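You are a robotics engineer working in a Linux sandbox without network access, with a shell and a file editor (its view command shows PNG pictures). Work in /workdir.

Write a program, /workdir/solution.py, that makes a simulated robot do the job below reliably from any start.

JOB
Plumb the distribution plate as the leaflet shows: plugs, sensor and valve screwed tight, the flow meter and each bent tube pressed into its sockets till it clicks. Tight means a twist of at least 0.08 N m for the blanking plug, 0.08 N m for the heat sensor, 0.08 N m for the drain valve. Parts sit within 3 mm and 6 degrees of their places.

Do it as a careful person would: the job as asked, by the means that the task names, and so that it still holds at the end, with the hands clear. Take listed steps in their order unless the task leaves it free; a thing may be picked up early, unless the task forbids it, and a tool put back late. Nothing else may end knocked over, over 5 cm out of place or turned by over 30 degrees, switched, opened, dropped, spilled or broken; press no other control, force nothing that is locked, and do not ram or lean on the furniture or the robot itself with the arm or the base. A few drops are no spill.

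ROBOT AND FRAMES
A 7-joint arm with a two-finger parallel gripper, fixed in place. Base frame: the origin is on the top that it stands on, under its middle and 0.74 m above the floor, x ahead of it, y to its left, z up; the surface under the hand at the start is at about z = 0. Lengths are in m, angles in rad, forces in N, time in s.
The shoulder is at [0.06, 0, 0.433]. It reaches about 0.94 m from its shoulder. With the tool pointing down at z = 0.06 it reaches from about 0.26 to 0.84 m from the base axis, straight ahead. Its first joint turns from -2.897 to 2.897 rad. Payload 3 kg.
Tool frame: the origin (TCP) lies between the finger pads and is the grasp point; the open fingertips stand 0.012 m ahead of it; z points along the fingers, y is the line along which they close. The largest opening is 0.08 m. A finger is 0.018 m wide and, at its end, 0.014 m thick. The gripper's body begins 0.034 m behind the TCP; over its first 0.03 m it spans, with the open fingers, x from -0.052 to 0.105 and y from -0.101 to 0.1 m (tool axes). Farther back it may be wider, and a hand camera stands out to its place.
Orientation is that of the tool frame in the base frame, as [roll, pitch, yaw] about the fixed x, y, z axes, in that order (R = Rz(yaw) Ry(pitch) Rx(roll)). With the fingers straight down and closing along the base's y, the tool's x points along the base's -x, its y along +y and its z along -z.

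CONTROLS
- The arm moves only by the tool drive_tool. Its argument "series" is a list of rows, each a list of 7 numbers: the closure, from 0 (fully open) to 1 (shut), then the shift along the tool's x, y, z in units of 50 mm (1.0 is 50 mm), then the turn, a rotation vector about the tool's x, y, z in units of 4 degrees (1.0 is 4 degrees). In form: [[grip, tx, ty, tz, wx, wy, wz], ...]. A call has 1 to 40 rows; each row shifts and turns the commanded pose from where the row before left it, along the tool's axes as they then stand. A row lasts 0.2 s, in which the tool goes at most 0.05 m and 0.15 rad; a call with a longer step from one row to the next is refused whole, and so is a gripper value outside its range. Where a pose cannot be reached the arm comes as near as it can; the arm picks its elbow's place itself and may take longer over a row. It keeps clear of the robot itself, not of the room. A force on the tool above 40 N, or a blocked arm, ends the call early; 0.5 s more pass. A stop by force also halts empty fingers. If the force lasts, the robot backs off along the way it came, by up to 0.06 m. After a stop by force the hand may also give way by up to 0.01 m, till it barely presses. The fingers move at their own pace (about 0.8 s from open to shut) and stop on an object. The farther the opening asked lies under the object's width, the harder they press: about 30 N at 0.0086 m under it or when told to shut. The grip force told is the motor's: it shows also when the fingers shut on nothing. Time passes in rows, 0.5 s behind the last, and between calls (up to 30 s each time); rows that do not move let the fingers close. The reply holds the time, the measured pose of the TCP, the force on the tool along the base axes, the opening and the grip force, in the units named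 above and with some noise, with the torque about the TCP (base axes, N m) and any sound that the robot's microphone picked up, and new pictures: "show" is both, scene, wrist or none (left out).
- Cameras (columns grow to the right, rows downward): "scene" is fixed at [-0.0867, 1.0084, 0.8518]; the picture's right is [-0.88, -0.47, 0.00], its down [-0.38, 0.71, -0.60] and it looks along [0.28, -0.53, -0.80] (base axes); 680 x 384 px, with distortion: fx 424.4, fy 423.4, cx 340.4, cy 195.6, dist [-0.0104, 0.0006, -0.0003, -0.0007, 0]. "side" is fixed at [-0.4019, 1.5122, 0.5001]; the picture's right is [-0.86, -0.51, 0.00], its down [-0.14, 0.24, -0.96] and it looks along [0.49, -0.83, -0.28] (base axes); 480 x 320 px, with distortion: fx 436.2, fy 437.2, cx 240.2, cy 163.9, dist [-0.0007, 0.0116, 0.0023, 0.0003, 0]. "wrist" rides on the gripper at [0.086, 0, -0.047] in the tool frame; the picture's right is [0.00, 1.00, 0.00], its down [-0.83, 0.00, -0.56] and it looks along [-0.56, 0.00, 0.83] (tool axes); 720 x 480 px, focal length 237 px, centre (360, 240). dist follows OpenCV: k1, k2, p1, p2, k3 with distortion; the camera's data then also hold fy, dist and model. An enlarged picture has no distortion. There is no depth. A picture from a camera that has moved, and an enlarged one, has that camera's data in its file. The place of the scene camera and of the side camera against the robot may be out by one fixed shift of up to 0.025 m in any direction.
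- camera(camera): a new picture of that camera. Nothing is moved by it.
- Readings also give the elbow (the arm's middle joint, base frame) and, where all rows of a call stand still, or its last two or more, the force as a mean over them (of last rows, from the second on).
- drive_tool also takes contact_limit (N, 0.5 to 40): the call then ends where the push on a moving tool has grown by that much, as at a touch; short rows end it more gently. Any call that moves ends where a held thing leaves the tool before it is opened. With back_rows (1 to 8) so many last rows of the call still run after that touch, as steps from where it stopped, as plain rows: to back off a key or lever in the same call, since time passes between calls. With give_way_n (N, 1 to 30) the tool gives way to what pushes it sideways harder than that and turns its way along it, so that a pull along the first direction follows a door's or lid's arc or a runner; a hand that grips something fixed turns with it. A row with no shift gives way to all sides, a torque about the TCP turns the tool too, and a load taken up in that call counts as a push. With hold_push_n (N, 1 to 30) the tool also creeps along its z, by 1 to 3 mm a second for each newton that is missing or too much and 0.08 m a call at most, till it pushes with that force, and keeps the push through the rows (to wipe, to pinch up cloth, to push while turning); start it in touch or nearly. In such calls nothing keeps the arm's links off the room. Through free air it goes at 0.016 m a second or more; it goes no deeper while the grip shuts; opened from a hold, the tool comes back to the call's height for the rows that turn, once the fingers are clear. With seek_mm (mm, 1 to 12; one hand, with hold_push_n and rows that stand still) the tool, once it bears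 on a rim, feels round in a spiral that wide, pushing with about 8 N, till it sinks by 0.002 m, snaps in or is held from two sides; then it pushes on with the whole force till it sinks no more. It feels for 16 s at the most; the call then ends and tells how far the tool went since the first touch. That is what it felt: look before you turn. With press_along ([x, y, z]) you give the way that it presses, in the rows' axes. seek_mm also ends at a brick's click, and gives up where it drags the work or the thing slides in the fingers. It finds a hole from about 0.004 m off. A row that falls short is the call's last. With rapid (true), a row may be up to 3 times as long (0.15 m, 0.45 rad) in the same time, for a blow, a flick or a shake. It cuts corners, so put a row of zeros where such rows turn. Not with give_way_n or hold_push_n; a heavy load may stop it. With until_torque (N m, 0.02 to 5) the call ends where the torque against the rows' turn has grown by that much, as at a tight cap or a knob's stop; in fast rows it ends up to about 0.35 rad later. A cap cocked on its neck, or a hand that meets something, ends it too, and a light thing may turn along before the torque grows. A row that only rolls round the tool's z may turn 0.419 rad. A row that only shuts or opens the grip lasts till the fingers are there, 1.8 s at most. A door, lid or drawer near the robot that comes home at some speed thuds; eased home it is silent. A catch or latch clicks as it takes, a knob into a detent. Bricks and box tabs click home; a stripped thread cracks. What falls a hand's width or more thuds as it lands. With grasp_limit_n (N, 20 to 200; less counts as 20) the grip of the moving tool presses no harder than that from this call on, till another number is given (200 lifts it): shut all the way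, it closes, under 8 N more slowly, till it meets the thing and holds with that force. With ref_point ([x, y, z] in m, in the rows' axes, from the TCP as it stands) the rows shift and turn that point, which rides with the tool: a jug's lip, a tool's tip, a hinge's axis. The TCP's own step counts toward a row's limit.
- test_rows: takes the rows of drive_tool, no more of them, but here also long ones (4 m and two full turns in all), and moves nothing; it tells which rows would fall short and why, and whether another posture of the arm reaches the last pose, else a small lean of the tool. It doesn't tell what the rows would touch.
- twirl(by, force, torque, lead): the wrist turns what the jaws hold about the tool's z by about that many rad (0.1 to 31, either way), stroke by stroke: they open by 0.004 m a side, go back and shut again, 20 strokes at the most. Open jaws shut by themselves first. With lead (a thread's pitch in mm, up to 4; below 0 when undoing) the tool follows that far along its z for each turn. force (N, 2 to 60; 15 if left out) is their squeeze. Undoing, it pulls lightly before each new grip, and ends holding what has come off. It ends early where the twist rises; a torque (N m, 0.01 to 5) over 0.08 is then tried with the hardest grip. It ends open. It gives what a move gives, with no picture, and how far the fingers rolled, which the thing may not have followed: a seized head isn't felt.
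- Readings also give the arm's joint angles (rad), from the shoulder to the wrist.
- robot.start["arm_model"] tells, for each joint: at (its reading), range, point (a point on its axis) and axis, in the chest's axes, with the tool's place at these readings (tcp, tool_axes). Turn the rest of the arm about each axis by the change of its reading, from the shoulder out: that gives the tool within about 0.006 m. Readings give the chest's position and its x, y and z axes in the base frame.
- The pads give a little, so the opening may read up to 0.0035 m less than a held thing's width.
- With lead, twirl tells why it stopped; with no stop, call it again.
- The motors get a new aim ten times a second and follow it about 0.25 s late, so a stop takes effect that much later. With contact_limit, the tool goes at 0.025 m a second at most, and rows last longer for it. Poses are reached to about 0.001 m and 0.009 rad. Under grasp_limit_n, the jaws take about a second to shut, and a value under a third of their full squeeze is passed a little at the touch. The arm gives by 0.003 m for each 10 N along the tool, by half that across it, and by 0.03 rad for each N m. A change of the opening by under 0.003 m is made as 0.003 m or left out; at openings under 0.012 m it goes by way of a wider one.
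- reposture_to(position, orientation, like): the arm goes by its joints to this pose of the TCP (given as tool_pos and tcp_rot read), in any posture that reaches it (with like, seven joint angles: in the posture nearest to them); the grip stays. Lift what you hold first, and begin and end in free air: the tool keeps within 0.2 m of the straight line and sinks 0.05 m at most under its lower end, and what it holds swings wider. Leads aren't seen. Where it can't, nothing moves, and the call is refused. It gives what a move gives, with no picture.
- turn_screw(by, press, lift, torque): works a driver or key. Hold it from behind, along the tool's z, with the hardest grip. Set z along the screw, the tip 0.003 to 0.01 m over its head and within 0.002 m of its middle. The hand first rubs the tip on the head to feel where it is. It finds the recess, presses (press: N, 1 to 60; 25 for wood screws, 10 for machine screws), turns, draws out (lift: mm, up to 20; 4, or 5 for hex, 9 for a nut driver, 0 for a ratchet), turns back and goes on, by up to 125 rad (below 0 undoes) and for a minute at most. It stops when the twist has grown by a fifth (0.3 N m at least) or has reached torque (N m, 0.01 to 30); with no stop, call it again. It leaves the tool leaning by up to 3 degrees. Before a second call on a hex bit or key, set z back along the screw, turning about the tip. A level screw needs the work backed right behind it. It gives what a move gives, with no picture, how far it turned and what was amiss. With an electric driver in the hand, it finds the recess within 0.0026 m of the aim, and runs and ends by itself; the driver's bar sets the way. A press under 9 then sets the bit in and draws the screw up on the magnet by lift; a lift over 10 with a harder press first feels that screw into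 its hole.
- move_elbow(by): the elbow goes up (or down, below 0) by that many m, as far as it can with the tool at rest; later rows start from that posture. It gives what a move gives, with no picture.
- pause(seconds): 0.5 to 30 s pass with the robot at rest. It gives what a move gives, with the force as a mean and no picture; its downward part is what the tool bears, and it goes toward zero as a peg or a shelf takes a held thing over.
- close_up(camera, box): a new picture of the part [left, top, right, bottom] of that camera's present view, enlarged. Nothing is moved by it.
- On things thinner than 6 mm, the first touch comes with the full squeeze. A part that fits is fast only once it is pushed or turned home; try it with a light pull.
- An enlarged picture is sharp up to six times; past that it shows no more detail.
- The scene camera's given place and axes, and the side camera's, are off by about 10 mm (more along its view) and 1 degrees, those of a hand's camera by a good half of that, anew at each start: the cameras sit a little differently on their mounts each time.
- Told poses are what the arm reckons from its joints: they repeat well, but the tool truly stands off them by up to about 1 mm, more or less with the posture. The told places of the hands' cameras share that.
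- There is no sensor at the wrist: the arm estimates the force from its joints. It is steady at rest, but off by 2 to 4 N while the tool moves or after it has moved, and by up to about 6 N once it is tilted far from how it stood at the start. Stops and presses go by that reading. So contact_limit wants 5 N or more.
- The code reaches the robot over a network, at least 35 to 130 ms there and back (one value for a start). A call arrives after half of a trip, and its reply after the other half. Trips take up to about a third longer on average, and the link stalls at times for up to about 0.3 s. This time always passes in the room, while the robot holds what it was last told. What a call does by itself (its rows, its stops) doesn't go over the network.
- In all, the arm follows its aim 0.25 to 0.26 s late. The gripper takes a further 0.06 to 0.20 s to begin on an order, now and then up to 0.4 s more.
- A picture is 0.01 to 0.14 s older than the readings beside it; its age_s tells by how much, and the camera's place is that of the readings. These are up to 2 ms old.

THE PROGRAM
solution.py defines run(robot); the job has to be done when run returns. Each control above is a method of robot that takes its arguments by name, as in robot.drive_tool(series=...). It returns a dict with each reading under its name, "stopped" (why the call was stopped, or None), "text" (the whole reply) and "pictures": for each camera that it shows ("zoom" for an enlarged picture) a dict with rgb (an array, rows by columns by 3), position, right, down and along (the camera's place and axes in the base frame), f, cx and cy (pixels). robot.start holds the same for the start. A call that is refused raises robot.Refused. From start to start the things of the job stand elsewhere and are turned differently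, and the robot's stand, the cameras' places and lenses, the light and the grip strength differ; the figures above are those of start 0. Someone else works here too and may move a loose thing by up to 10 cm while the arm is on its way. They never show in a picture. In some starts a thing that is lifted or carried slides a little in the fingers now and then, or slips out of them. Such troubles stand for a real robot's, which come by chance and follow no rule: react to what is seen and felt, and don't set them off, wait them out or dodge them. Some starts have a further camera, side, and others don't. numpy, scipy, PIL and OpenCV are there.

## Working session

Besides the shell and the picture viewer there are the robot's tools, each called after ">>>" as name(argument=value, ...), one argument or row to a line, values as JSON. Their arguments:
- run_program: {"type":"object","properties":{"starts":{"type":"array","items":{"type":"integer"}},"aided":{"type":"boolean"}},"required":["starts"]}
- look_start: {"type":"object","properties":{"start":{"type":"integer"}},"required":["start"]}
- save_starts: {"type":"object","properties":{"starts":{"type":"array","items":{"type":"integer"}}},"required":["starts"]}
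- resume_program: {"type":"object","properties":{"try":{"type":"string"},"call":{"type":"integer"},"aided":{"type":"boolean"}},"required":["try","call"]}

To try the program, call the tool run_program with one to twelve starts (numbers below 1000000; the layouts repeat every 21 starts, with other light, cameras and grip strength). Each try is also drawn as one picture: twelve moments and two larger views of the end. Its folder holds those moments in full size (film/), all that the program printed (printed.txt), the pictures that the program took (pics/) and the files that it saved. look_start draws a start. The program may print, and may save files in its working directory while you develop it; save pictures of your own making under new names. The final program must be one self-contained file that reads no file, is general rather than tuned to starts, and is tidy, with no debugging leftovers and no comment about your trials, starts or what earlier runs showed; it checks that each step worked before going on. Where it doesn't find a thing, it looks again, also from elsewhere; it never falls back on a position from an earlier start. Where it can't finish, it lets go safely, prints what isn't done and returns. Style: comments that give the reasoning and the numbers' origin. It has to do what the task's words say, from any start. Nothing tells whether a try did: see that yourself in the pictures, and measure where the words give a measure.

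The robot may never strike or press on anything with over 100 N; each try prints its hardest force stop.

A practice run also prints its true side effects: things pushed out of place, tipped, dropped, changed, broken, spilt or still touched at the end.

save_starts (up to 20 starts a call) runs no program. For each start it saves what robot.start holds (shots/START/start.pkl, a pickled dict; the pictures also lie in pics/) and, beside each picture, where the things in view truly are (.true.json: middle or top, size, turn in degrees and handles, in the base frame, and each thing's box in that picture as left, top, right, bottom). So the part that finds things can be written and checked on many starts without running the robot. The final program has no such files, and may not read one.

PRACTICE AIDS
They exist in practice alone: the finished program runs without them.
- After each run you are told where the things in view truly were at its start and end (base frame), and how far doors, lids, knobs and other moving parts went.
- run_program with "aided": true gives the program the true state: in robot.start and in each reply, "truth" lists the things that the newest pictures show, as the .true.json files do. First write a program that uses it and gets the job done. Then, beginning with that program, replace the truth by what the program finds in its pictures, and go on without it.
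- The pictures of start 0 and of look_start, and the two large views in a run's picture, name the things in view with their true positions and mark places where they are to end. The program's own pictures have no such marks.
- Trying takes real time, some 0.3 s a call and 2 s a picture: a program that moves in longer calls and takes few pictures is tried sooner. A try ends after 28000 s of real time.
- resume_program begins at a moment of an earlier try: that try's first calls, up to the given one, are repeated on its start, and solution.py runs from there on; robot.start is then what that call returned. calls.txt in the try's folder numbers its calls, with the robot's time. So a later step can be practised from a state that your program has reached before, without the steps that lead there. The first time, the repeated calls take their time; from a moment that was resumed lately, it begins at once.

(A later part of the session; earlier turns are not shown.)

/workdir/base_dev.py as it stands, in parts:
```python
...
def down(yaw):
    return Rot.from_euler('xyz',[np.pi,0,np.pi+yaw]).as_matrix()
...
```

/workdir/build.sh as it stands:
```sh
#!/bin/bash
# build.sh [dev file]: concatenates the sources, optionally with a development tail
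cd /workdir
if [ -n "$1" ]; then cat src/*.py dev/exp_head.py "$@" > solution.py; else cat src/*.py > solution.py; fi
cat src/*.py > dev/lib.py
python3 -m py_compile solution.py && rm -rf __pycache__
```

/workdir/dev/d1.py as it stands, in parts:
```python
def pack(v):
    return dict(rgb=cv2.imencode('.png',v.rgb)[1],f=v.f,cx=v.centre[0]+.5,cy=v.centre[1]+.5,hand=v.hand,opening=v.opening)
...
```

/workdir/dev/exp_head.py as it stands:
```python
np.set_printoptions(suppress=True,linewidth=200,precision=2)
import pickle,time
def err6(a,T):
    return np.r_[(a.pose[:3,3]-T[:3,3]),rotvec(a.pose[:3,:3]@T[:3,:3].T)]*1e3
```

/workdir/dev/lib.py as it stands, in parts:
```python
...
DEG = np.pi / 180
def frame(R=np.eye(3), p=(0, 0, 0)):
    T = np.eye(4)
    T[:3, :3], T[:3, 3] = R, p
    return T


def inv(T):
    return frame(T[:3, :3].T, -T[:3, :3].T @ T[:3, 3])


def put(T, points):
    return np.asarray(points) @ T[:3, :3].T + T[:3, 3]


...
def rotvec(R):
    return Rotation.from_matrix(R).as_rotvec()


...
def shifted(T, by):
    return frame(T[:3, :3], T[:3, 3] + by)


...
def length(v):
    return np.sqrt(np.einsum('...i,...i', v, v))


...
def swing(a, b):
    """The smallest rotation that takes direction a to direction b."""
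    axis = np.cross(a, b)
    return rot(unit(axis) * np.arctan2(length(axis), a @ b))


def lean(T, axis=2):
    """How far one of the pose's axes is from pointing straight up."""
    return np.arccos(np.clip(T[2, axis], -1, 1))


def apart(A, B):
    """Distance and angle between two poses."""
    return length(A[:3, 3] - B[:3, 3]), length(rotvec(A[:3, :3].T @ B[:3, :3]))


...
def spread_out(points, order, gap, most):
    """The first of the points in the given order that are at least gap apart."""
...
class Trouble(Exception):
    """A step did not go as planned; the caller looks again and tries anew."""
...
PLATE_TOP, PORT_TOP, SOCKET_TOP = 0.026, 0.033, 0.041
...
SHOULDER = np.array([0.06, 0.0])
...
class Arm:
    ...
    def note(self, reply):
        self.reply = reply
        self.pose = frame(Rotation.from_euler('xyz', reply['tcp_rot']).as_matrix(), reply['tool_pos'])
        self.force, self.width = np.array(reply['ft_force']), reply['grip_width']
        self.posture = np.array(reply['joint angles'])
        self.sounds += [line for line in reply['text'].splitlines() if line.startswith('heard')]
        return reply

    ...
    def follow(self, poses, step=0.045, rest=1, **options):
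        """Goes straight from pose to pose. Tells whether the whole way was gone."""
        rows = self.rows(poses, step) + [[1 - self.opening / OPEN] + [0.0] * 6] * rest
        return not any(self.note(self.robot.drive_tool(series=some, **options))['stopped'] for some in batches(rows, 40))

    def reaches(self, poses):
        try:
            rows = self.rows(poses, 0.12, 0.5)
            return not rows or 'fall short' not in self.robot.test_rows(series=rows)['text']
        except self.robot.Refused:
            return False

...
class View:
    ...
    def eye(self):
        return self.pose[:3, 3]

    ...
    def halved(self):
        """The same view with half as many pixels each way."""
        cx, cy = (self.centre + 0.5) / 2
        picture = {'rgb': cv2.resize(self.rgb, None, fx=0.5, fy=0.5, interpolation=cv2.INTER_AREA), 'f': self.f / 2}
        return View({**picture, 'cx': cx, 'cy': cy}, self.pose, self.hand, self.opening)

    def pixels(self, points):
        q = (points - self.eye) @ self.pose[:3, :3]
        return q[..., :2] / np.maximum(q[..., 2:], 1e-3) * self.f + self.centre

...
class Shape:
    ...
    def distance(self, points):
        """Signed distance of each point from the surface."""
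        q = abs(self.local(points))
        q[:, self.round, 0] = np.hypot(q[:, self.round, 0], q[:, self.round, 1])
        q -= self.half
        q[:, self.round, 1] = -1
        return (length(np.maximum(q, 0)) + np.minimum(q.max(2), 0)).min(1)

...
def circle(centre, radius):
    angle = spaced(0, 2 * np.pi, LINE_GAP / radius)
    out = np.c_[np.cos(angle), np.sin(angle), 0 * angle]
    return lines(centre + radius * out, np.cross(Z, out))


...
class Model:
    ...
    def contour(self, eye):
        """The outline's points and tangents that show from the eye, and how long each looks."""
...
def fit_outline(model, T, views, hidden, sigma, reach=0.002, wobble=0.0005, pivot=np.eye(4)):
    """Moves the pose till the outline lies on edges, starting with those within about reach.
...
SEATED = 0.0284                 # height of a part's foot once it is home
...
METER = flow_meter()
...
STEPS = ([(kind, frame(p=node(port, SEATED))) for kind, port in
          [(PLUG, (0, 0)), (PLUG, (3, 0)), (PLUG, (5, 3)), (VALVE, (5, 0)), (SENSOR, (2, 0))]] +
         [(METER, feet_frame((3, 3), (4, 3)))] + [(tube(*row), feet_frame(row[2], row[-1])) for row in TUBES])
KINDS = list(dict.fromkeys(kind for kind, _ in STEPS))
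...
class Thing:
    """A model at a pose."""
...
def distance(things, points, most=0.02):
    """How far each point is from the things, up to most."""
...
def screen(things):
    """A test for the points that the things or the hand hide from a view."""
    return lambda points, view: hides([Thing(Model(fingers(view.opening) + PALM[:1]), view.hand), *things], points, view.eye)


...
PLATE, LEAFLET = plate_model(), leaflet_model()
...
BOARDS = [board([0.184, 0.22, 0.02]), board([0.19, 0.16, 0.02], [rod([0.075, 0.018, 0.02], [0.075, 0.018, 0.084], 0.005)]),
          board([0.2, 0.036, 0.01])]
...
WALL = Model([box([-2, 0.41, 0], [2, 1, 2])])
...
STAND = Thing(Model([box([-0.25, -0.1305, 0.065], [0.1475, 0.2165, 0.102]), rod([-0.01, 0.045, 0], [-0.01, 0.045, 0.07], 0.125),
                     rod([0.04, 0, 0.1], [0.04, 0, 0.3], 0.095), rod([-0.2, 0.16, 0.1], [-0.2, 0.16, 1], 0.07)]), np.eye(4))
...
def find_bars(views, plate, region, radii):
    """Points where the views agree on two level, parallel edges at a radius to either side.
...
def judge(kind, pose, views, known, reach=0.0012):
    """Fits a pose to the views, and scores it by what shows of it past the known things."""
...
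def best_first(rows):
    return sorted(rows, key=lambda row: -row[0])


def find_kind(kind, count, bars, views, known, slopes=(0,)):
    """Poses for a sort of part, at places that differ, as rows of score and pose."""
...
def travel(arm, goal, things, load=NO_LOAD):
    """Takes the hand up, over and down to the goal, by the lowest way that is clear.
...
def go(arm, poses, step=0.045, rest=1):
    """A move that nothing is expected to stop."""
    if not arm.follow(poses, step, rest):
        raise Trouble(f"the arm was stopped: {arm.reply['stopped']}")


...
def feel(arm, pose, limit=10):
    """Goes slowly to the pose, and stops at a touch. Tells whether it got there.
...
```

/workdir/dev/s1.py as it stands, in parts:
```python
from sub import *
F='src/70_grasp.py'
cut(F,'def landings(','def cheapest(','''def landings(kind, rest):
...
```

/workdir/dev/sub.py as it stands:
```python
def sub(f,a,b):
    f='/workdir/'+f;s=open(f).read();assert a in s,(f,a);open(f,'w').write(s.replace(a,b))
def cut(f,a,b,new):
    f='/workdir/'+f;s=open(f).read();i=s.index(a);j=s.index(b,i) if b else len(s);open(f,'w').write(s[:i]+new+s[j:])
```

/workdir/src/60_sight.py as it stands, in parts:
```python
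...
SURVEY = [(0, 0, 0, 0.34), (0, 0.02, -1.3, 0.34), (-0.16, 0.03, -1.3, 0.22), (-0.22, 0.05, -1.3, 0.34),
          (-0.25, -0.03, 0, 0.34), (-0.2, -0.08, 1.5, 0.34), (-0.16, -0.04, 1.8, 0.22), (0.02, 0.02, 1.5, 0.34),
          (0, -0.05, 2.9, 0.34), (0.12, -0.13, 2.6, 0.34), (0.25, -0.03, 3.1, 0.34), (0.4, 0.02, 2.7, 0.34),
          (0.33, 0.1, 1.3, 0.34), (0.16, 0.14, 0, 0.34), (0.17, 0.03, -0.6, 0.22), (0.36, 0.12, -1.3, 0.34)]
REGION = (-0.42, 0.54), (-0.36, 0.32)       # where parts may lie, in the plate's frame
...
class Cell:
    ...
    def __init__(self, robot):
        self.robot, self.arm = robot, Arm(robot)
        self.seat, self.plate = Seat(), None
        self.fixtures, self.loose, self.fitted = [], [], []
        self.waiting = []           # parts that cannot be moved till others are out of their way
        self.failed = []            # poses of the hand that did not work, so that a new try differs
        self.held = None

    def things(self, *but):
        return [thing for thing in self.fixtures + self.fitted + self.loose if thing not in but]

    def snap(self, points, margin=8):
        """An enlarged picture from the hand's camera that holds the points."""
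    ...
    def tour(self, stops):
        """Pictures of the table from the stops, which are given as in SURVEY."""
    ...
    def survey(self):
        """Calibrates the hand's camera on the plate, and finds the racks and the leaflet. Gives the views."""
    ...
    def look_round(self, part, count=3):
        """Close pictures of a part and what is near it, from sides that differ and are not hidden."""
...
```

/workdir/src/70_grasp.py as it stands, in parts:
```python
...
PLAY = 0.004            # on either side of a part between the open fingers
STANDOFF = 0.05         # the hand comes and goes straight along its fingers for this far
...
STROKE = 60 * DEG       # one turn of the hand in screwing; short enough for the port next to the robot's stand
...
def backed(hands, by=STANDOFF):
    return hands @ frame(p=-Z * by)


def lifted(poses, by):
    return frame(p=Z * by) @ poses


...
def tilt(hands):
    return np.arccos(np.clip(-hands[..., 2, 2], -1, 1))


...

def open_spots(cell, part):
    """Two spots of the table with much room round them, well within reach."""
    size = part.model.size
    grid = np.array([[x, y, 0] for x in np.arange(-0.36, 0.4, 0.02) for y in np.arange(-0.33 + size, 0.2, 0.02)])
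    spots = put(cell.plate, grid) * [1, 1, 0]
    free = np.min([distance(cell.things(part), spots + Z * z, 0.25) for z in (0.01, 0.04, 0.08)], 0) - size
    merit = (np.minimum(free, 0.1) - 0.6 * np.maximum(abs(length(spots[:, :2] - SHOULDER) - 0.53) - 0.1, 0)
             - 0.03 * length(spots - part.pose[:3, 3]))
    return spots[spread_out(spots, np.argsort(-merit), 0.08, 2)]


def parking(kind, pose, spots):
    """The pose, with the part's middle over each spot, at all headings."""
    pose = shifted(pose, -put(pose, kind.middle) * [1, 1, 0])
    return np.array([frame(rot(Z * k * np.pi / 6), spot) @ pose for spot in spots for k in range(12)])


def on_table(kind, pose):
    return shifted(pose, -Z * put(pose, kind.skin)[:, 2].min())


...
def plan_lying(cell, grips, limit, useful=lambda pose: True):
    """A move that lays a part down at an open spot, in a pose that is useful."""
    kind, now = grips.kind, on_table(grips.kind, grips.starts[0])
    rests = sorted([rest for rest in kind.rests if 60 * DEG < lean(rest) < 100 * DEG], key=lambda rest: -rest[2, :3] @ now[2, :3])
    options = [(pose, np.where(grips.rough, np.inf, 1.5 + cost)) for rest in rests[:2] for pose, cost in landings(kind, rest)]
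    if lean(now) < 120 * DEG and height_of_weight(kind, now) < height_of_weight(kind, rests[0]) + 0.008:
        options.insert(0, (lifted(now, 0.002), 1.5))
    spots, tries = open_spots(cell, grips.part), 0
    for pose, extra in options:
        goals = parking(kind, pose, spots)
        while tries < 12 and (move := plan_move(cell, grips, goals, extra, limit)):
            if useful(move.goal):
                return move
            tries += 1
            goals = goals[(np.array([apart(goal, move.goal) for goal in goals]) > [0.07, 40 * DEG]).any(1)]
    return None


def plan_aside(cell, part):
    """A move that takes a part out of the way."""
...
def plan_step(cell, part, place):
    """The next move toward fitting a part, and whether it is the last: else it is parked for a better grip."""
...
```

View /workdir/pics/spots.png

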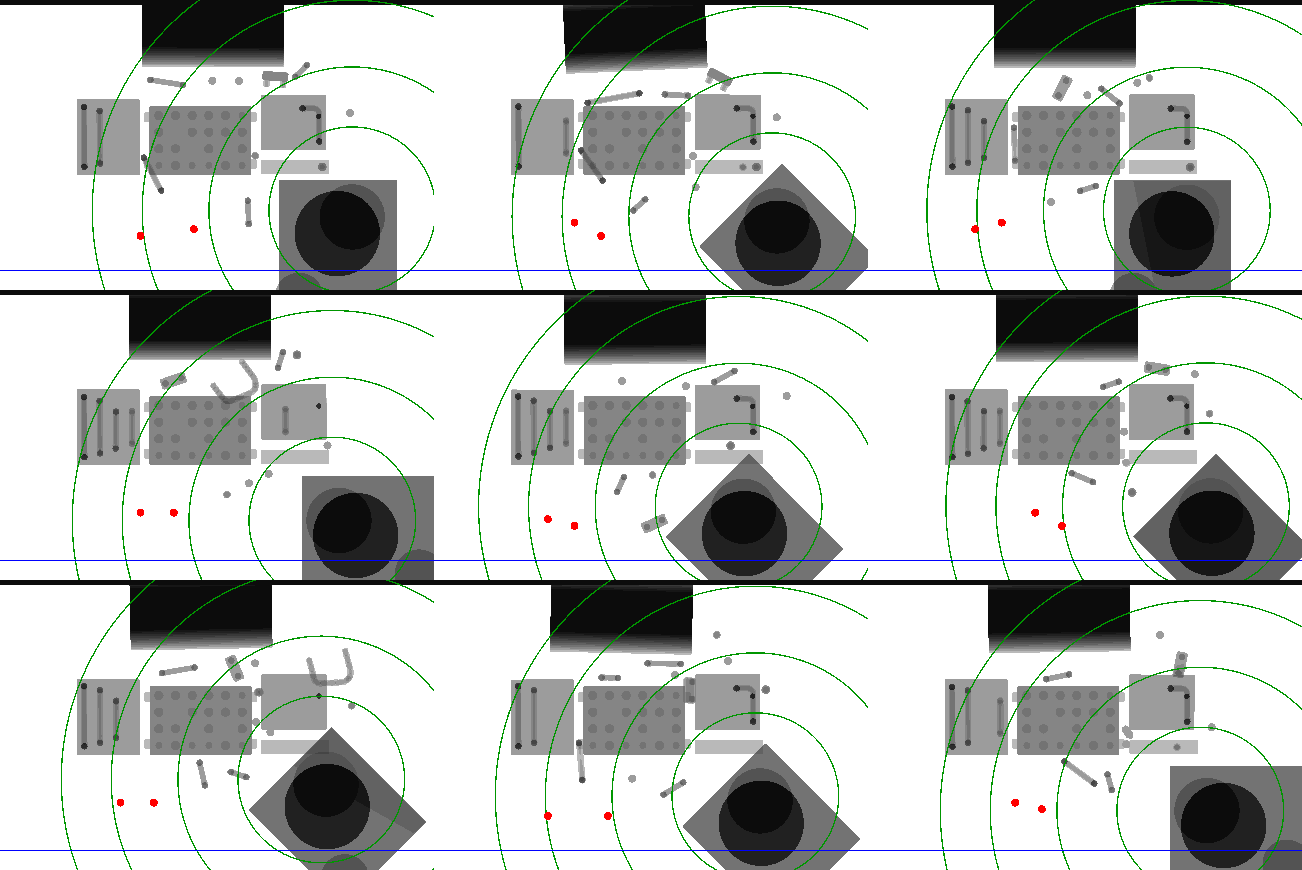

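```bash
cd /workdir/dev; cat > /tmp/ed.py <<'E'
import sys;sys.path.insert(0,'/workdir/dev')
from sub import *
cut('src/70_grasp.py','def open_spots','def parking','''def open_spots(cell, part, count=2):
    """Spots of the table with much room round them, well within reach.

    A part that is only in the way leaves the best spot to the parts that have to be gripped anew.
    """
    size = part.model.size
    grid = np.array([[x, y, 0] for x in np.arange(-0.38, 0.5 - size, 0.02) for y in np.arange(size - 0.33, 0.33 - size, 0.02)])
    spots = put(cell.plate, grid) * [1, 1, 0]
    free = np.min([distance(cell.things(part), spots + Z * z, 0.25) for z in (0.01, 0.04, 0.08)], 0) - size
    remote = 0.6 * np.maximum(abs(length(spots[:, :2] - SHOULDER) - 0.53) - 0.1, 0) + 0.02 * length(spots - part.pose[:3, 3])
    if cell.waiting:
        free = np.minimum(free, length(spots - spots[np.argmax(np.minimum(free, 0.12) - remote)]) - size - 0.05)
    return spots[spread_out(spots, np.argsort(remote - np.minimum(free, 0.1)), 0.08, count)]


''')
sub('src/70_grasp.py',"spots, tries = open_spots(cell, grips.part), 0","spots, tries = open_spots(cell, grips.part, 3), 0")
sub('src/70_grasp.py',"while tries < 12","while tries < 16")
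E
python3 /tmp/ed.py; cat > ../src/65_stock.py <<'E'

# ------------------------------------------------------------------------------------------------
# Keeping track of the loose parts
# ------------------------------------------------------------------------------------------------

SURE, LIKELY = 0.5, 0.36        # true parts score 0.55 to 0.8, less if half hidden; look-alikes stay under 0.5
# What stands out most is sought first, so that it cannot pass for a plainer part.
SEARCH_ORDER = sorted(KINDS, key=lambda kind: (kind.screwed, ['green', 'red', 'orange', 'blue', 'gold', 'black', 'white',
                                                              'silver', 'steel'].index(kind.colour)))


def missing(cell, kind):
    return sum(sort is kind for sort, _ in STEPS) - sum(part.model is kind for part in cell.fitted + cell.loose)


def straightened(kind, pose):
    """The pose set upright if it leans by no more than a fit errs, which is most for a short part."""
    on_the_table = abs(pose[2, 3]) < 0.002
    if lean(pose) > (2 if not kind.screwed else 10 if on_the_table else 5) * DEG:
        return pose
    pose = frame(p=put(pose, kind.middle)) @ frame(swing(pose[:3, 2], Z) @ pose[:3, :3]) @ frame(p=-kind.middle)
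    return shifted(pose, -Z * pose[2, 3] * on_the_table)


def square_round(cell, point, half):
    return [(middle - half, middle + half) for middle in put(inv(cell.plate), point)[:2]]


def inspect(cell, part):
    """Looks closely at where the part should be, and sets its pose anew. Gives its score and the pictures."""
    kind, views = part.model, cell.look_round(part)
    coarse, known = [view.halved() for view in views], cell.things(part)
    region = square_round(cell, put(part.pose, kind.middle), kind.size + 0.03)
    bars = find_bars(coarse, cell.plate, region, [kind.radius])[kind.radius]
    found = find_kind(kind, 1, bars, coarse, known, np.arange(-2, 3) * 15 * DEG)
    score, pose = best_first(found + [judge(kind, part.pose, coarse, known, reach) for reach in (0.0012, 0.003)])[0]
    if score > LIKELY:
        part.pose = straightened(kind, pose)
    return score, views


def take_stock(cell, views, region=REGION):
    """Adds the missing parts that show clearly to the loose ones. Gives the doubtful sightings, best first."""
    kinds = [kind for kind in SEARCH_ORDER if missing(cell, kind)]
    bars, doubtful = find_bars(views, cell.plate, region, sorted({kind.radius for kind in kinds})), []
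    for kind in kinds:
        count = missing(cell, kind)
        for score, pose in find_kind(kind, count, bars[kind.radius], views, cell.things())[:count + 2]:
            if score > SURE and missing(cell, kind):
                cell.loose.append(Thing(kind, pose))
            elif score > 0.25:
                doubtful.append((score, Thing(kind, pose)))
    return [part for _, part in best_first(doubtful)]


def settle_doubts(cell, doubtful):
    """Takes a close look at doubtful sightings of parts that are still missing."""
    weak = []
    for part in doubtful:
        if missing(cell, part.model) and distance(cell.loose, put(part.pose, part.model.marks)).min() > 0:
            score, _ = inspect(cell, part)
            if score > SURE:
                cell.loose.append(part)
            elif score > LIKELY:
                weak.append((score, part))
    for _, part in best_first(weak):
        if missing(cell, part.model) and distance(cell.loose, put(part.pose, part.model.marks)).min() > 0:
            cell.loose.append(part)


def search(cell, kind, near=None):
    """Looks for a missing part: round the point near which it was last seen, then all over the table."""
    count = missing(cell, kind)
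    if near is not None:
        x, y, _ = put(inv(cell.plate), near)
        views = cell.tour([(x, y, spin, 0.32) for spin in (-1.5, -0.3, 0.9, 2.1, 3.2)])
        settle_doubts(cell, take_stock(cell, views, square_round(cell, near, 0.13 + kind.size)))
    if missing(cell, kind) == count:
        cell.searches += 1          # each new search looks from other sides
        turn = 0.5 * np.sin(2.0 * cell.searches)
        settle_doubts(cell, take_stock(cell, cell.tour([(x, y, spin + turn, 0.85 * away) for x, y, spin, away in SURVEY])))


def locate(cell, part):
    """Makes sure of a part's pose just before it is handled. Gives the pictures."""
    score, views = inspect(cell, part)
    if score < LIKELY:
        lose(cell, part)
        raise Trouble(f'the {part.model.name} is not where it was')
    return views


def lose(cell, part):
    cell.loose.remove(part)
    cell.lost.append(part)
E
cat > ../src/80_work.py <<'E'

# ------------------------------------------------------------------------------------------------
# Taking and leaving parts
# ------------------------------------------------------------------------------------------------

GIVE = 0.0003           # the arm gives by 3 mm for each 10 N along the tool


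class Load:
    """A part in the fingers, with its pose in the tool frame."""

    def __init__(self, part, grip):
        self.part, self.kind, self.grip, self.pose = part, part.model, grip, inv(grip.hand)

    @property
    def skin(self):
        return put(self.pose, self.kind.skin[::3])


def check_hold(cell):
    """Notes where the held part is now, or that it is gone."""
    arm, load = cell.arm, cell.load
    load.part.pose = arm.pose @ load.pose
    if arm.width < 0.005:
        cell.load = None
        lose(cell, load.part)
        raise Trouble(f'the {load.kind.name} is not in the fingers')


def pick_up(cell, part, move, views):
    """Takes the part with the move's grip, and lifts it clear of what it stood in."""
    arm, kind, grip = cell.arm, part.model, move.grip
    arm.grip(grip.width + 2 * PLAY)
    cell.failed.append(part.pose @ move.turn @ grip.hand)
    travel(arm, backed(cell.failed[-1]), cell.things())
    # A last look shows whether it is still there, and takes out the arm's error at this posture.
    views = views + [cell.snap(put(part.pose, kind.skin))]
    sigma = np.array([0.0015] * 3 + [0.0003 / kind.size] * 3)
    pose, found, seen = fit_outline(kind, part.pose, views, screen(cell.things(part)), sigma, 0.0012, 0.0008, grip.hold)
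    if seen[-1] > 3 and found[-1] / seen[-1] < 0.5 * found[:-1].sum() / seen[:-1].sum():
        cell.failed.pop()
        raise Trouble(f'the {kind.name} has been moved')
    point = put(move.turn, grip.hold[:3, 3])
    part.pose = shifted(part.pose, put(pose, point) - put(part.pose, point))
    hand = part.pose @ move.turn @ grip.hand
    if not arm.reaches([hand]):
        raise Trouble(f'the {kind.name} is out of reach')
    go(arm, [backed(hand, 0.035)])
    if not feel(arm, backed(hand, 0.003)) and apart(arm.pose, hand)[0] > 0.004:
        raise Trouble(f'the fingers met something on their way to the {kind.name}')
    feel(arm, hand)
    arm.grip(0)
    cell.load = Load(part, grip)
    check_hold(cell)
    if not grip.rough and abs(arm.width - grip.width + 0.0007) > 0.003:
        let_go(cell)
        raise Trouble(f'the fingers did not close squarely on the {kind.name}')
    free = feel(arm, lifted(arm.pose, 0.03), 12)
    check_hold(cell)
    if not free:
        feel(arm, hand)
        let_go(cell)
        raise Trouble(f'the {kind.name} is caught')
    cell.failed.pop()


def let_go(cell):
    """Opens the fingers round the part, and draws them back."""
    arm, load = cell.arm, cell.load
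    load.part.pose, cell.load = arm.pose @ load.pose, None
    arm.grip(max(arm.width, load.grip.width) + 2 * PLAY)
    if not feel(arm, backed(arm.pose, 0.035)):
        raise Trouble('the fingers are caught')
    go(arm, [backed(arm.pose, STANDOFF - 0.035)])


def relax(arm, zero):
    """Takes the push off, so that the hand does not spring down when it opens."""
    push = arm.force[2] - zero[2]
    if push > 3:
        go(arm, [lifted(arm.pose, GIVE * (push - 2))], rest=2)


def carry_to(cell, goal, height):
    """Brings the held part to a height over the goal."""
    try:
        travel(cell.arm, lifted(goal, height) @ inv(cell.load.pose), cell.things(cell.load.part), cell.load.skin)
    finally:
        check_hold(cell)


def fit_in_hand(cell, view):
    """Finds the held part's pose anew: between the pads it can slide and roll, but not shift across or swivel."""
    load = cell.load
    hold, kind = load.grip.hold, load.kind
    sigma = np.array([0.0015, 0.0003, 0.0015, 5 * DEG, 2 * DEG, 0.3 * DEG])
    pose, found, seen = fit_outline(kind, view.hand @ load.pose, [view], screen([]), sigma, 0.002, pivot=hold)
    load.pose = inv(view.hand) @ pose
    return found[0] / max(seen[0], 1e-9)


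def set_down(cell, goal):
    """Puts the held part down on the table, about at the goal."""
    arm, load = cell.arm, cell.load
    carry_to(cell, goal, 0.025)
    if not load.grip.rough:
        fit_in_hand(cell, cell.snap(put(arm.pose @ load.pose, load.kind.skin)))
    hand = goal @ inv(load.pose)
    go(arm, [lifted(hand, 0.012)], rest=3)
    zero = arm.force
    feel(arm, hand, 7)
    relax(arm, zero)
    let_go(cell)


# ------------------------------------------------------------------------------------------------
# Fitting parts
# ------------------------------------------------------------------------------------------------

LEAD = 0.001337         # of the threads, measured over their three turns
TIGHT = 0.15            # N m; nearly twice the least that counts as tight, and the threads bear it


def place_in_sight(cell, view, place, part):
    """The place as it shows in the view, which is free of the arm's and the camera's errors."""
    sigma = np.array([0.001, 0.001, 0.0006, 0.004, 0.004, 0.004])
    hidden = screen([part] + [thing for thing in cell.fitted + cell.loose if thing is not part])
    plate, found, seen = fit_outline(PLATE, cell.plate, [view], hidden, sigma, 0.0015, pivot=inv(cell.plate) @ place)
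    if found[0] < 0.2 * seen[0]:
        raise Trouble('the plate does not show clearly')
    return plate @ inv(cell.plate) @ place


def snap_place(cell, part, place):
    """A picture of the part, its place and the next sockets, whose spacing tells the plate's distance."""
    around = np.r_[np.eye(3)[:2], -np.eye(3)[:2]] * 0.045
    return cell.snap(np.r_[put(part.pose, part.model.skin), (put(place, part.model.feet)[:, None] + around).reshape(-1, 3)])


def aim(cell, place):
    """Looks at the held part over its place. Gives the pose of the hand that puts it there."""
    load = cell.load
    check_hold(cell)
    view = snap_place(cell, load.part, place)
    score = fit_in_hand(cell, view)
    check_hold(cell)
    goal = place_in_sight(cell, view, place, load.part)
    if not load.kind.screwed:
        return goal @ inv(load.pose)
    if tilt(load.pose) > 8 * DEG:
        raise Trouble(f'the {load.kind.name} sits askew in the fingers')
    hand = place @ load.grip.hand           # the hand stays upright, since it is to turn about its own axis
    return shifted(hand, goal[:3, 3] - (hand @ load.pose)[:3, 3])


def steer(arm, load, hand, heights):
    """Lowers the part to the heights over the hand's goal in turn. Gives how far its feet are off at the end.

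    Joints that stand still stick, so errors are best taken out on the way down.
    """
    for height in heights:
        if not arm.follow([lifted(hand, height)], 0.004, rest=2):
            raise Trouble(f"the arm was stopped: {arm.reply['stopped']}")
    feet = put(load.pose, load.kind.feet)
    return length((put(arm.pose, feet) - put(hand, feet))[:, :2]).max()


def lower_in(cell, place):
    """Sets the held part's feet into their holes. Gives the hand's pose once it is home, and the idle force."""
    arm, load = cell.arm, cell.load
    mouth = (PORT_TOP if load.kind.screwed else SOCKET_TOP) - SEATED
    carry_to(cell, place, mouth + 0.022)
    steer(arm, load, aim(cell, place), mouth + np.array([0.012, 0.008]))
    for _ in range(3):
        hand = aim(cell, place)
        for _ in range(3):
            if steer(arm, load, hand, mouth + np.array([0.005, 0.003, 0.0015])) < 0.0004:
                break
        zero, depth = arm.force, mouth if load.kind.screwed else 0.006
        while (height := arm.pose[2, 3] - hand[2, 3]) > 0.003 - depth * load.kind.screwed and arm.force[2] - zero[2] < (4 if load.kind.screwed else 12):
            go(arm, [lifted(arm.pose, -0.0012)], rest=2)
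            check_hold(cell)
        if height < (mouth + 0.0008 if load.kind.screwed else 0.006):
            return hand, zero
        go(arm, [lifted(arm.pose, 0.012)], 0.004, rest=2)
    raise Trouble(f'the {load.kind.name} does not go into its holes')


def screw_in(cell, place):
    """Screws the held part in, stroke by stroke, till it is tight."""
    arm, load = cell.arm, cell.load
    hand, zero = lower_in(cell, place)
    start, turned = arm.pose, 0.0
    while turned < 2 * np.pi * 4.5:
        reply = arm.note(cell.robot.twirl(by=STROKE, lead=LEAD * 1000, torque=TIGHT))
        arm.opening, turned = arm.width, turned + reply['fingers rolled']
        if reply['stopped']:
            break
        go(arm, [lifted(start, -LEAD * turned / 2 / np.pi)], rest=2)
    let_go(cell)
    if 'twist' not in (reply['stopped'] or ''):
        raise Trouble(f'the {load.kind.name} does not come tight')


def push_home(cell, zero):
    """Presses the held part down, harder step by step, till it clicks. Tells whether it did."""
    arm = cell.arm
    for _ in range(14):
        if any('snap' in sound for sound in arm.sounds) or arm.force[2] - zero[2] > 28:
            break
        go(arm, [lifted(arm.pose, -0.0012)], rest=2)
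    relax(arm, zero)
    return any('snap' in sound for sound in arm.sounds)


def press_in(cell, place):
    arm, load = cell.arm, cell.load
    arm.sounds.clear()
    hand, zero = lower_in(cell, place)
    clicked = push_home(cell, zero)
    let_go(cell)
    if not clicked:
        raise Trouble(f'the {load.kind.name} did not click')


def seat_error(cell, part, place):
    """How far the part's highest foot stands over its seat, and how well the part shows there."""
    part.pose = place
    view = snap_place(cell, part, place)
    goal = place_in_sight(cell, view, place, part)
    sigma = np.array([0.0002, 0.0002, 0.003, 0.01, 0.02, 0.002])
    pose, found, seen = fit_outline(part.model, goal, [view], screen(cell.things(part)), sigma, 0.002)
    return put(inv(goal) @ pose, part.model.feet)[:, 2].max(), found[0] / max(seen[0], 1e-9)


def advance(cell, part, place):
    """Makes one move toward fitting the part. Tells whether it is fitted now."""
    cell.waiting = []
    views = locate(cell, part)
    move, last = plan_step(cell, part, place)
    while move.blockers:
        cell.waiting.append(part)
        part, last = max(move.blockers, key=lambda thing: thing.model.size), False
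        views = locate(cell, part)
        move = plan_aside(cell, part)
    pick_up(cell, part, move, views)
    if not last:
        set_down(cell, move.goal)
        return False
    (screw_in if part.model.screwed else press_in)(cell, move.goal)
    height, score = seat_error(cell, part, move.goal)
    cell.loose.remove(part)
    cell.fitted.append(part)
    return True


def recover(cell):
    arm = cell.arm
    if cell.load:
        load = cell.load
        set_down(cell, shifted(on_table(load.kind, load.part.pose), (open_spots(cell, load.part)[0] - load.part.pose[:3, 3]) * [1, 1, 0]))
    feel(arm, backed(arm.pose, 0.03))


def do_step(cell, kind, place):
    for _ in range(14):
        try:
            while cell.lost:
                part = cell.lost.pop()
                search(cell, part.model, put(part.pose, part.model.middle))
            parts = [part for part in cell.loose if part.model is kind]
            if not parts:
                search(cell, kind)
            elif advance(cell, min(parts, key=lambda part: lean(part.pose)), place):
                return True
        except Trouble as trouble:
            print(f'Trying again: {trouble}.')
            recover(cell)
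    return False


def run(robot):
    cell = Cell(robot)
    settle_doubts(cell, take_stock(cell, cell.survey()))
    for kind, place in STEPS:
        if not do_step(cell, kind, cell.plate @ place):
            break
    go(cell.arm, [lifted(cell.arm.pose, 0.1)])
E
cat > /tmp/ed.py <<'E'
import sys;sys.path.insert(0,'/workdir/dev')
from sub import *
sub('src/60_sight.py',"        self.held = None\n","        self.lost = []              # parts that have to be sought anew, with the poses that they had last\n        self.load, self.searches = None, 0\n")
E
python3 /tmp/ed.py
cat > log.py <<'E'

# ---- development logging
_T0=time.time();_C=[None];_PICS=[]
def P(*a): print('%4d %4d'%(time.time()-_T0,_C[0].arm.reply['t'] if _C[0] else 0),*a,flush=True)
class Spy:
    def __init__(s,r): s.r=r;s.truth=[];s.Refused=r.Refused;s.start=r.start;s.n=0;s.see(r.start)
    def see(s,r):
        if r.get('truth'): s.truth=r['truth']
    def __getattr__(s,n):
        def f(**k):
            s.n+=1;r=getattr(s.r,n)(**k);s.see(r)
            if r.get('stopped') and 'twist at' not in r['stopped']: P('   STOP',s.n,n,r['stopped'][:110],np.array(r.get('tool_pos',0))*1e3,r.get('ft_force'))
            h=[l for l in r['text'].splitlines() if l.startswith('heard')]
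            if h: P('   SOUND',h)
            return r
        return f
def _err(k,T):
    tr=[t for t in _C[0].robot.truth if t['name'].replace('bent ','')==k.name]
    if not tr: return ''
    H=[Q for kk,Q in STEPS if kk is k][0][:3,:3];s=k.skin@H.T;cen=put(T,((s.min(0)+s.max(0))/2)@H)
    t=min(tr,key=lambda t:length(cen-t['centre']));return 'err %s tilt %.1f/%s'%(((cen-t['centre'])*1e3).round(1),lean(T)/DEG,t['tilt'])
def _nm(k): return k.name.split()[k.screwed or k is METER]
def _say(m,part):
    h=part.pose@m.turn@m.grip.hand;e=m.goal@m.grip.hand
    return '%.2f t%d/%d hold %s'%(m.cost,tilt(h)/DEG,tilt(e)/DEG,(m.grip.hold[:3,3]*1e3).round())+(' lean%d'%(lean(m.goal)/DEG) if lean(m.goal)>.1 else '')+(' rough' if m.grip.rough else '')+''.join(' !'+b.model.name[:6] for b in m.blockers)
def _wrap(name,after=None,before=None):
    g=globals()[name]
    def f(*a,**k):
        if before: before(*a,**k)
        r=g(*a,**k)
        if after: after(r,*a,**k)
        return r
    globals()[name]=f
def _draw(view,items,tag):
    im=view.rgb.copy()
    for model,T,hid in items:
        p,t,w=model.contour(put(inv(T),view.eye))
        if len(p):
            k=~hid(put(T,p),view);p=p[k]
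        for a in view.pixels(put(T,p)):
            if abs(a).max()<5000: cv2.circle(im,tuple((a*16).astype(int).tolist()),12,(255,0,255) if model is not PLATE else (255,255,0),-1,cv2.LINE_AA,4)
    cv2.imwrite('o%04d_%s.jpg'%(_C[0].robot.n,tag),im[...,::-1])
def _keep(tag,**k):
    pickle.dump(k,open('k%04d_%s.pkl'%(_C[0].robot.n,tag),'wb'))
def _things(ts): return [(getattr(t.model,'name',''),t.pose) for t in ts]
_wrap('take_stock',lambda r,c,*a:P('stock',[_nm(p.model) for p in c.loose],'doubt',[_nm(p.model) for p in r if missing(c,p.model)]))
def _a(r,c,p):
    P('inspect',_nm(p.model),'%.2f'%r[0],put(p.pose,p.model.middle)*1e3,'lean %.0f'%(lean(p.pose)/DEG),_err(p.model,p.pose))
    for i,v in enumerate(r[1]): _draw(v.halved(),[(p.model,p.pose,screen(c.things(p)))],'insp%d'%i)
_wrap('inspect',_a)
_wrap('plan_step',lambda r,c,p,pl:P('plan',_nm(p.model),_say(r[0],p),r[1]))
_wrap('plan_aside',lambda r,c,p:P('aside',_nm(p.model),_say(r,p)))
_wrap('pick_up',lambda r,c,p,m,v:P('picked call',c.robot.n,'w %.1f'%(c.arm.width*1e3)))
def _b(c,v): c._was=c.load.pose.copy()
def _a(r,c,v):
    l=c.load;d=inv(l.grip.hold)@l.grip.hand@l.pose@l.grip.hold
    P('  inhand %.2f'%r,'shift',d[:3,3]*1e3,'rot',rotvec(d[:3,:3])/DEG,_err(l.kind,v.hand@l.pose))
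    _keep('hand',view=pack(v),seat=(c.seat.camera,c.seat.drift),kind=l.kind.name,grip=tuple(l.grip),was=c._was,now=l.pose,plate=c.plate,truth=c.robot.truth,fitted=_things(c.fitted))
_wrap('fit_in_hand',_a,_b)
def _a(r,c,v,pl,p):
    P('  place',(r[:3,3]-pl[:3,3])*1e3,rotvec(r[:3,:3]@pl[:3,:3].T)/DEG)
    _draw(v,[(p.model,p.pose,screen([])),(PLATE,r@inv(pl)@c.plate,screen([p]+c.fitted))],'aim')
_wrap('place_in_sight',_a)
_wrap('steer',lambda r,a,l,h,hs:P('  steer %.2f'%(r*1e3),err6(a,lifted(h,hs[-1])),a.force))
_wrap('lower_in',lambda r,c,pl:P('  in',err6(c.arm,r[0]),c.arm.force-r[1]))
_wrap('push_home',lambda r,c,z:P('  push',r,c.arm.force-z,c.arm.pose[2,3]))
_wrap('seat_error',lambda r,c,p,pl:P('SEAT',_nm(p.model),'%.1f %.2f'%(r[0]*1e3,r[1]),_err(p.model,pl),'call',c.robot.n))
_wrap('set_down',lambda r,c,g:P('set down, call',c.robot.n))
_wrap('search',None,lambda c,k,near=None:P('search',_nm(k),near))
_Cell=Cell
def Cell(robot):
    _C[0]=_Cell(Spy(robot));return _C[0]
E
cd ..; ./build.sh dev/log.py
```

```text
(no output)
```

>>> run_program(
  starts=[41],
  aided=true,
)

```text
start 41: the program crashed; ended at 100 s after 55 calls; force stops 0; side effects: blank plug is still touched; picture: runs/024_start41/film.png
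truly, at the start (base frame, m): blanking plug middle [0.338, 0.239, 0.008], turned 9.0 degrees; blanking plug middle [0.25, 0.19, 0.008], turned 178.0 degrees; blanking plug middle [0.371, 0.031, 0.008], turned 66.0 degrees; heat sensor middle [0.278, -0.249, 0.014], turned -103.0 degrees; drain valve middle [0.478, -0.234, 0.019], turned 113.0 degrees; flow meter middle [0.633, 0.026, 0.021], turned 88.0 degrees; red bent tube middle [0.517, -0.208, 0.025], turned -50.0 degrees; white bent tube middle [0.354, -0.071, 0.03], turned -90.0 degrees; blue bent tube middle [0.665, 0.269, 0.029], turned -135.0 degrees; gold bent tube middle [0.694, 0.308, 0.041], turned -72.0 degrees; green bent tube middle [0.734, 0.336, 0.04], turned -63.0 degrees; orange bent tube middle [0.311, -0.136, 0.051], turned -135.0 degrees; silver bent tube middle [0.767, 0.369, 0.052], turned -11.0 degrees
truly, at the end (base frame, m): blanking plug middle [0.338, 0.239, 0.008], turned 9.0 degrees; blanking plug middle [0.25, 0.19, 0.008], turned 178.0 degrees; blanking plug middle [0.549, 0.273, 0.063], turned 167.0 degrees; heat sensor middle [0.278, -0.249, 0.014], turned -103.0 degrees; drain valve middle [0.478, -0.234, 0.019], turned 113.0 degrees; flow meter middle [0.633, 0.026, 0.021], turned 88.0 degrees; red bent tube middle [0.517, -0.208, 0.025], turned -50.0 degrees; white bent tube middle [0.354, -0.071, 0.03], turned -90.0 degrees; blue bent tube middle [0.665, 0.269, 0.029], turned -135.0 degrees; gold bent tube middle [0.694, 0.308, 0.041], turned -72.0 degrees; green bent tube middle [0.734, 0.336, 0.04], turned -63.0 degrees; orange bent tube middle [0.311, -0.136, 0.051], turned -135.0 degrees; silver bent tube middle [0.767, 0.369, 0.052], turned -11.0 degrees; block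 barb middle [0.813, 0.537, 0.02], turned 45.0 degrees; mounting spring middle [0.843, 0.503, 0.013], turned -135.0 degrees; thumb nut middle [0.871, 0.475, 0.012], turned 45.0 degrees
 130   37 stock ['green', 'red', 'orange', 'blue', 'gold', 'meter', 'white', 'silver', 'sensor', 'valve', 'plug', 'plug', 'plug'] doubt []
 165   78 inspect plug 0.75 [370.09  31.36   7.85] lean 0 err [-0.9  0.4 -0.2] tilt 0.1/0
 165   78 plan plug 0.45 t0/0 hold [ 0.  0. 12.] True
 185   95 picked call 52 w 17.5
 194  100   inhand 0.36 shift [ 0.42  0.14 -0.4 ] rot [ 0.   -0.02 -0.  ] err [-0.7  0.1 -0.4] tilt 0.3/0
Traceback (most recent call last):
  File "solution.py", line 2121, in run
    if not do_step(cell, kind, cell.plate @ place):
           ~~~~~~~^^^^^^^^^^^^^^^^^^^^^^^^^^^^^^^^
  File "solution.py", line 2109, in do_step
    elif advance(cell, min(parts, key=lambda part: lean(part.pose)), place):
         ~~~~~~~^^^^^^^^^^^^^^^^^^^^^^^^^^^^^^^^^^^^^^^^^^^^^^^^^^^^^^^^^^^
  File "solution.py", line 2085, in advance
    (screw_in if part.model.screwed else press_in)(cell, move.goal)
    ~~~~~~~~~~~~~~~~~~~~~~~~~~~~~~~~~~~~~~~~~~~~~~^^^^^^^^^^^^^^^^^
  File "solution.py", line 2027, in screw_in
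    hand, zero = lower_in(cell, place)
                 ~~~~~~~~^^^^^^^^^^^^^
  File "solution.py", line 2157, in f
    r=g(*a,**k)
  File "solution.py", line 2008, in lower_in
    steer(arm, load, aim(cell, place), mouth + np.array([0.012, 0.008]))
                     ~~~^^^^^^^^^^^^^
  File "solution.py", line 1980, in aim
    score = fit_in_hand(cell, view)
  File "solution.py", line 2158, in f
    if after: after(r,*a,**k)
              ~~~~~^^^^^^^^^^
  File "solution.py", line 2185, in _a
    _keep('hand',view=pack(v),seat=(c.seat.camera,c.seat.drift),kind=l.kind.name,grip=tuple(l.grip),was=c._was,now=l.pose,plate=c.plate,truth=c.robot.truth,fitted=_things(c.fitted))
                      ^^^^
NameError: name 'pack' is not defined
```

```bash
cd /workdir/dev; cat >> log.py <<'E'
def pack(v):
    return dict(rgb=cv2.imencode('.png',v.rgb)[1],f=v.f,cx=v.centre[0]+.5,cy=v.centre[1]+.5,hand=v.hand,opening=v.opening)
def _save(c,*a):
    _keep('cell',seat=(c.seat.camera,c.seat.drift),plate=c.plate,fix=[f.pose for f in c.fixtures],loose=_things(c.loose),fitted=_things(c.fitted),opening=c.arm.opening,start=c._start)
_wrap('advance',None,_save)
RESUME=None;LAST=13
def _restore(robot,f):
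    d=pickle.load(open(f,'rb'));K={k.name:k for k in KINDS}
    c=_Cell.__new__(_Cell);sp=Spy(robot);now=robot.start;sp.start=d['start'];_Cell.__init__(c,sp);c.arm.note(now);_C[0]=c;c._start=d['start']
    sp.n=int(f.split('/')[-1][1:5])
    c.seat.camera,c.seat.drift=d['seat'];c.plate=d['plate'];c.arm.opening=d['opening']
    c.fixtures=[STAND]+[Thing(m,p) for m,p in zip([WALL,PLATE,LEAFLET]+BOARDS,d['fix'][1:])]
    c.loose=[Thing(K[n],p) for n,p in d['loose']];c.fitted=[Thing(K[n],p) for n,p in d['fitted']]
    return c
def Cell(robot):
    _C[0]=_Cell(Spy(robot));_C[0]._start={k:v for k,v in robot.start.items() if k!='pictures'};return _C[0]
_run=run
def run(robot):
    if not RESUME: return _run(robot)
    c=_restore(robot,RESUME)
    for kind,place in STEPS[len(c.fitted):LAST]:
        if not do_step(c,kind,c.plate@place): break
E
cat > ../res.sh <<'E'
#!/bin/bash
# res.sh TRY CALL [LAST]: builds a logging program that resumes from the checkpoint of that call
cd /workdir
f=$(ls /workdir/runs/$1/k$(printf %04d $2)_cell.pkl) || exit
cp $f /tmp/$(basename $f)
echo "RESUME='/tmp/$(basename $f)';LAST=${3:-13}" > /tmp/resume_tail.py
./build.sh dev/log.py $4 /tmp/resume_tail.py
E
chmod +x ../res.sh; cd ..; ./build.sh dev/log.py
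```

```text
(no output)
```

>>> run_program(
  starts=[41],
  aided=true,
)

```text
start 41: the program ran to its end; ended at 665 s after 294 calls; force stops 0; side effects: none; picture: runs/025_start41/film.png
truly, at the start (base frame, m): blanking plug middle [0.338, 0.239, 0.008], turned 9.0 degrees; blanking plug middle [0.25, 0.19, 0.008], turned 178.0 degrees; blanking plug middle [0.371, 0.031, 0.008], turned 66.0 degrees; heat sensor middle [0.278, -0.249, 0.014], turned -103.0 degrees; drain valve middle [0.478, -0.234, 0.019], turned 113.0 degrees; flow meter middle [0.633, 0.026, 0.021], turned 88.0 degrees; red bent tube middle [0.517, -0.208, 0.025], turned -50.0 degrees; white bent tube middle [0.354, -0.071, 0.03], turned -90.0 degrees; blue bent tube middle [0.665, 0.269, 0.029], turned -135.0 degrees; gold bent tube middle [0.694, 0.308, 0.041], turned -72.0 degrees; green bent tube middle [0.734, 0.336, 0.04], turned -63.0 degrees; orange bent tube middle [0.311, -0.136, 0.051], turned -135.0 degrees; silver bent tube middle [0.767, 0.369, 0.052], turned -11.0 degrees
truly, at the end (base frame, m): blanking plug middle [0.338, 0.239, 0.008], turned 9.0 degrees; blanking plug middle [0.25, 0.19, 0.008], turned 178.0 degrees; blanking plug middle [0.548, 0.272, 0.037], turned 178.0 degrees; heat sensor middle [0.278, -0.249, 0.014], turned -103.0 degrees; drain valve middle [0.478, -0.234, 0.019], turned 113.0 degrees; flow meter middle [0.633, 0.026, 0.021], turned 88.0 degrees; red bent tube middle [0.517, -0.208, 0.025], turned -50.0 degrees; white bent tube middle [0.354, -0.071, 0.03], turned -90.0 degrees; blue bent tube middle [0.665, 0.269, 0.029], turned -135.0 degrees; gold bent tube middle [0.694, 0.308, 0.041], turned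 -72.0 degrees; green bent tube middle [0.734, 0.336, 0.04], turned -63.0 degrees; orange bent tube middle [0.311, -0.136, 0.051], turned -135.0 degrees; silver bent tube middle [0.767, 0.369, 0.052], turned -11.0 degrees
ed.
 397  336 inspect plug 0.73 [249.8  190.02   7.85] lean 0 err [-0.2  0.  -0.1] tilt 0.0/0
 397  336 plan plug 0.63 t0/0 hold [ 0.  0. 12.] True
Trying again: the blanking plug has been moved.
 424  362 inspect plug 0.73 [249.91 189.97   7.85] lean 0 err [-0.1 -0.  -0.1] tilt 0.0/0
 425  362 plan plug 0.63 t0/0 hold [ 0.  0. 12.] True
Trying again: the blanking plug has been moved.
 451  389 inspect plug 0.71 [249.95 190.12   7.85] lean 0 err [-0.1  0.1 -0.1] tilt 0.0/0
 451  389 plan plug 0.63 t0/0 hold [ 0.  0. 12.] True
Trying again: the blanking plug has been moved.
 478  414 inspect plug 0.71 [249.77 190.16   7.85] lean 0 err [-0.2  0.2 -0.1] tilt 0.0/0
 478  414 plan plug 0.63 t0/0 hold [ 0.  0. 12.] True
Trying again: the blanking plug has been moved.
 502  440 inspect plug 0.72 [249.64 190.18   7.85] lean 0 err [-0.4  0.2 -0.1] tilt 0.0/0
 502  440 plan plug 0.63 t0/0 hold [ 0.  0. 12.] True
Trying again: the blanking plug has been moved.
 527  466 inspect plug 0.72 [249.63 190.09   7.85] lean 0 err [-0.4  0.1 -0.1] tilt 0.0/0
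 528  466 plan plug 0.63 t0/0 hold [ 0.  0. 12.] True
Trying again: the blanking plug has been moved.
 552  491 inspect plug 0.73 [249.76 190.44   7.85] lean 0 err [-0.2  0.4 -0.1] tilt 0.0/0
 553  491 plan plug 0.63 t0/0 hold [ 0.  0. 12.] True
Trying again: the blanking plug has been moved.
 577  516 inspect plug 0.73 [249.86 190.08   7.85] lean 0 err [-0.1  0.1 -0.1] tilt 0.0/0
 577  516 plan plug 0.63 t0/0 hold [ 0.  0. 12.] True
Trying again: the blanking plug has been moved.
 603  543 inspect plug 0.74 [249.79 189.97   7.85] lean 0 err [-0.2 -0.  -0.1] tilt 0.0/0
 603  543 plan plug 0.63 t0/0 hold [ 0.  0. 12.] True
Trying again: the blanking plug has been moved.
 628  569 inspect plug 0.74 [249.82 190.1    7.85] lean 0 err [-0.2  0.1 -0.1] tilt 0.0/0
 628  569 plan plug 0.63 t0/0 hold [ 0.  0. 12.] True
Trying again: the blanking plug has been moved.
 653  595 inspect plug 0.74 [249.9  189.95   7.85] lean 0 err [-0.1 -0.1 -0.1] tilt 0.0/0
 653  595 plan plug 0.63 t0/0 hold [ 0.  0. 12.] True
Trying again: the blanking plug has been moved.
 678  622 inspect plug 0.72 [249.61 190.29   7.85] lean 0 err [-0.4  0.3 -0.1] tilt 0.0/0
 678  622 plan plug 0.63 t0/0 hold [ 0.  0. 12.] True
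Trying again: the blanking plug has been moved.
 699  647 inspect plug 0.74 [249.89 189.94   7.85] lean 0 err [-0.1 -0.1 -0.1] tilt 0.0/0
 699  647 plan plug 0.63 t0/0 hold [ 0.  0. 12.] True
Trying again: the blanking plug has been moved.
```

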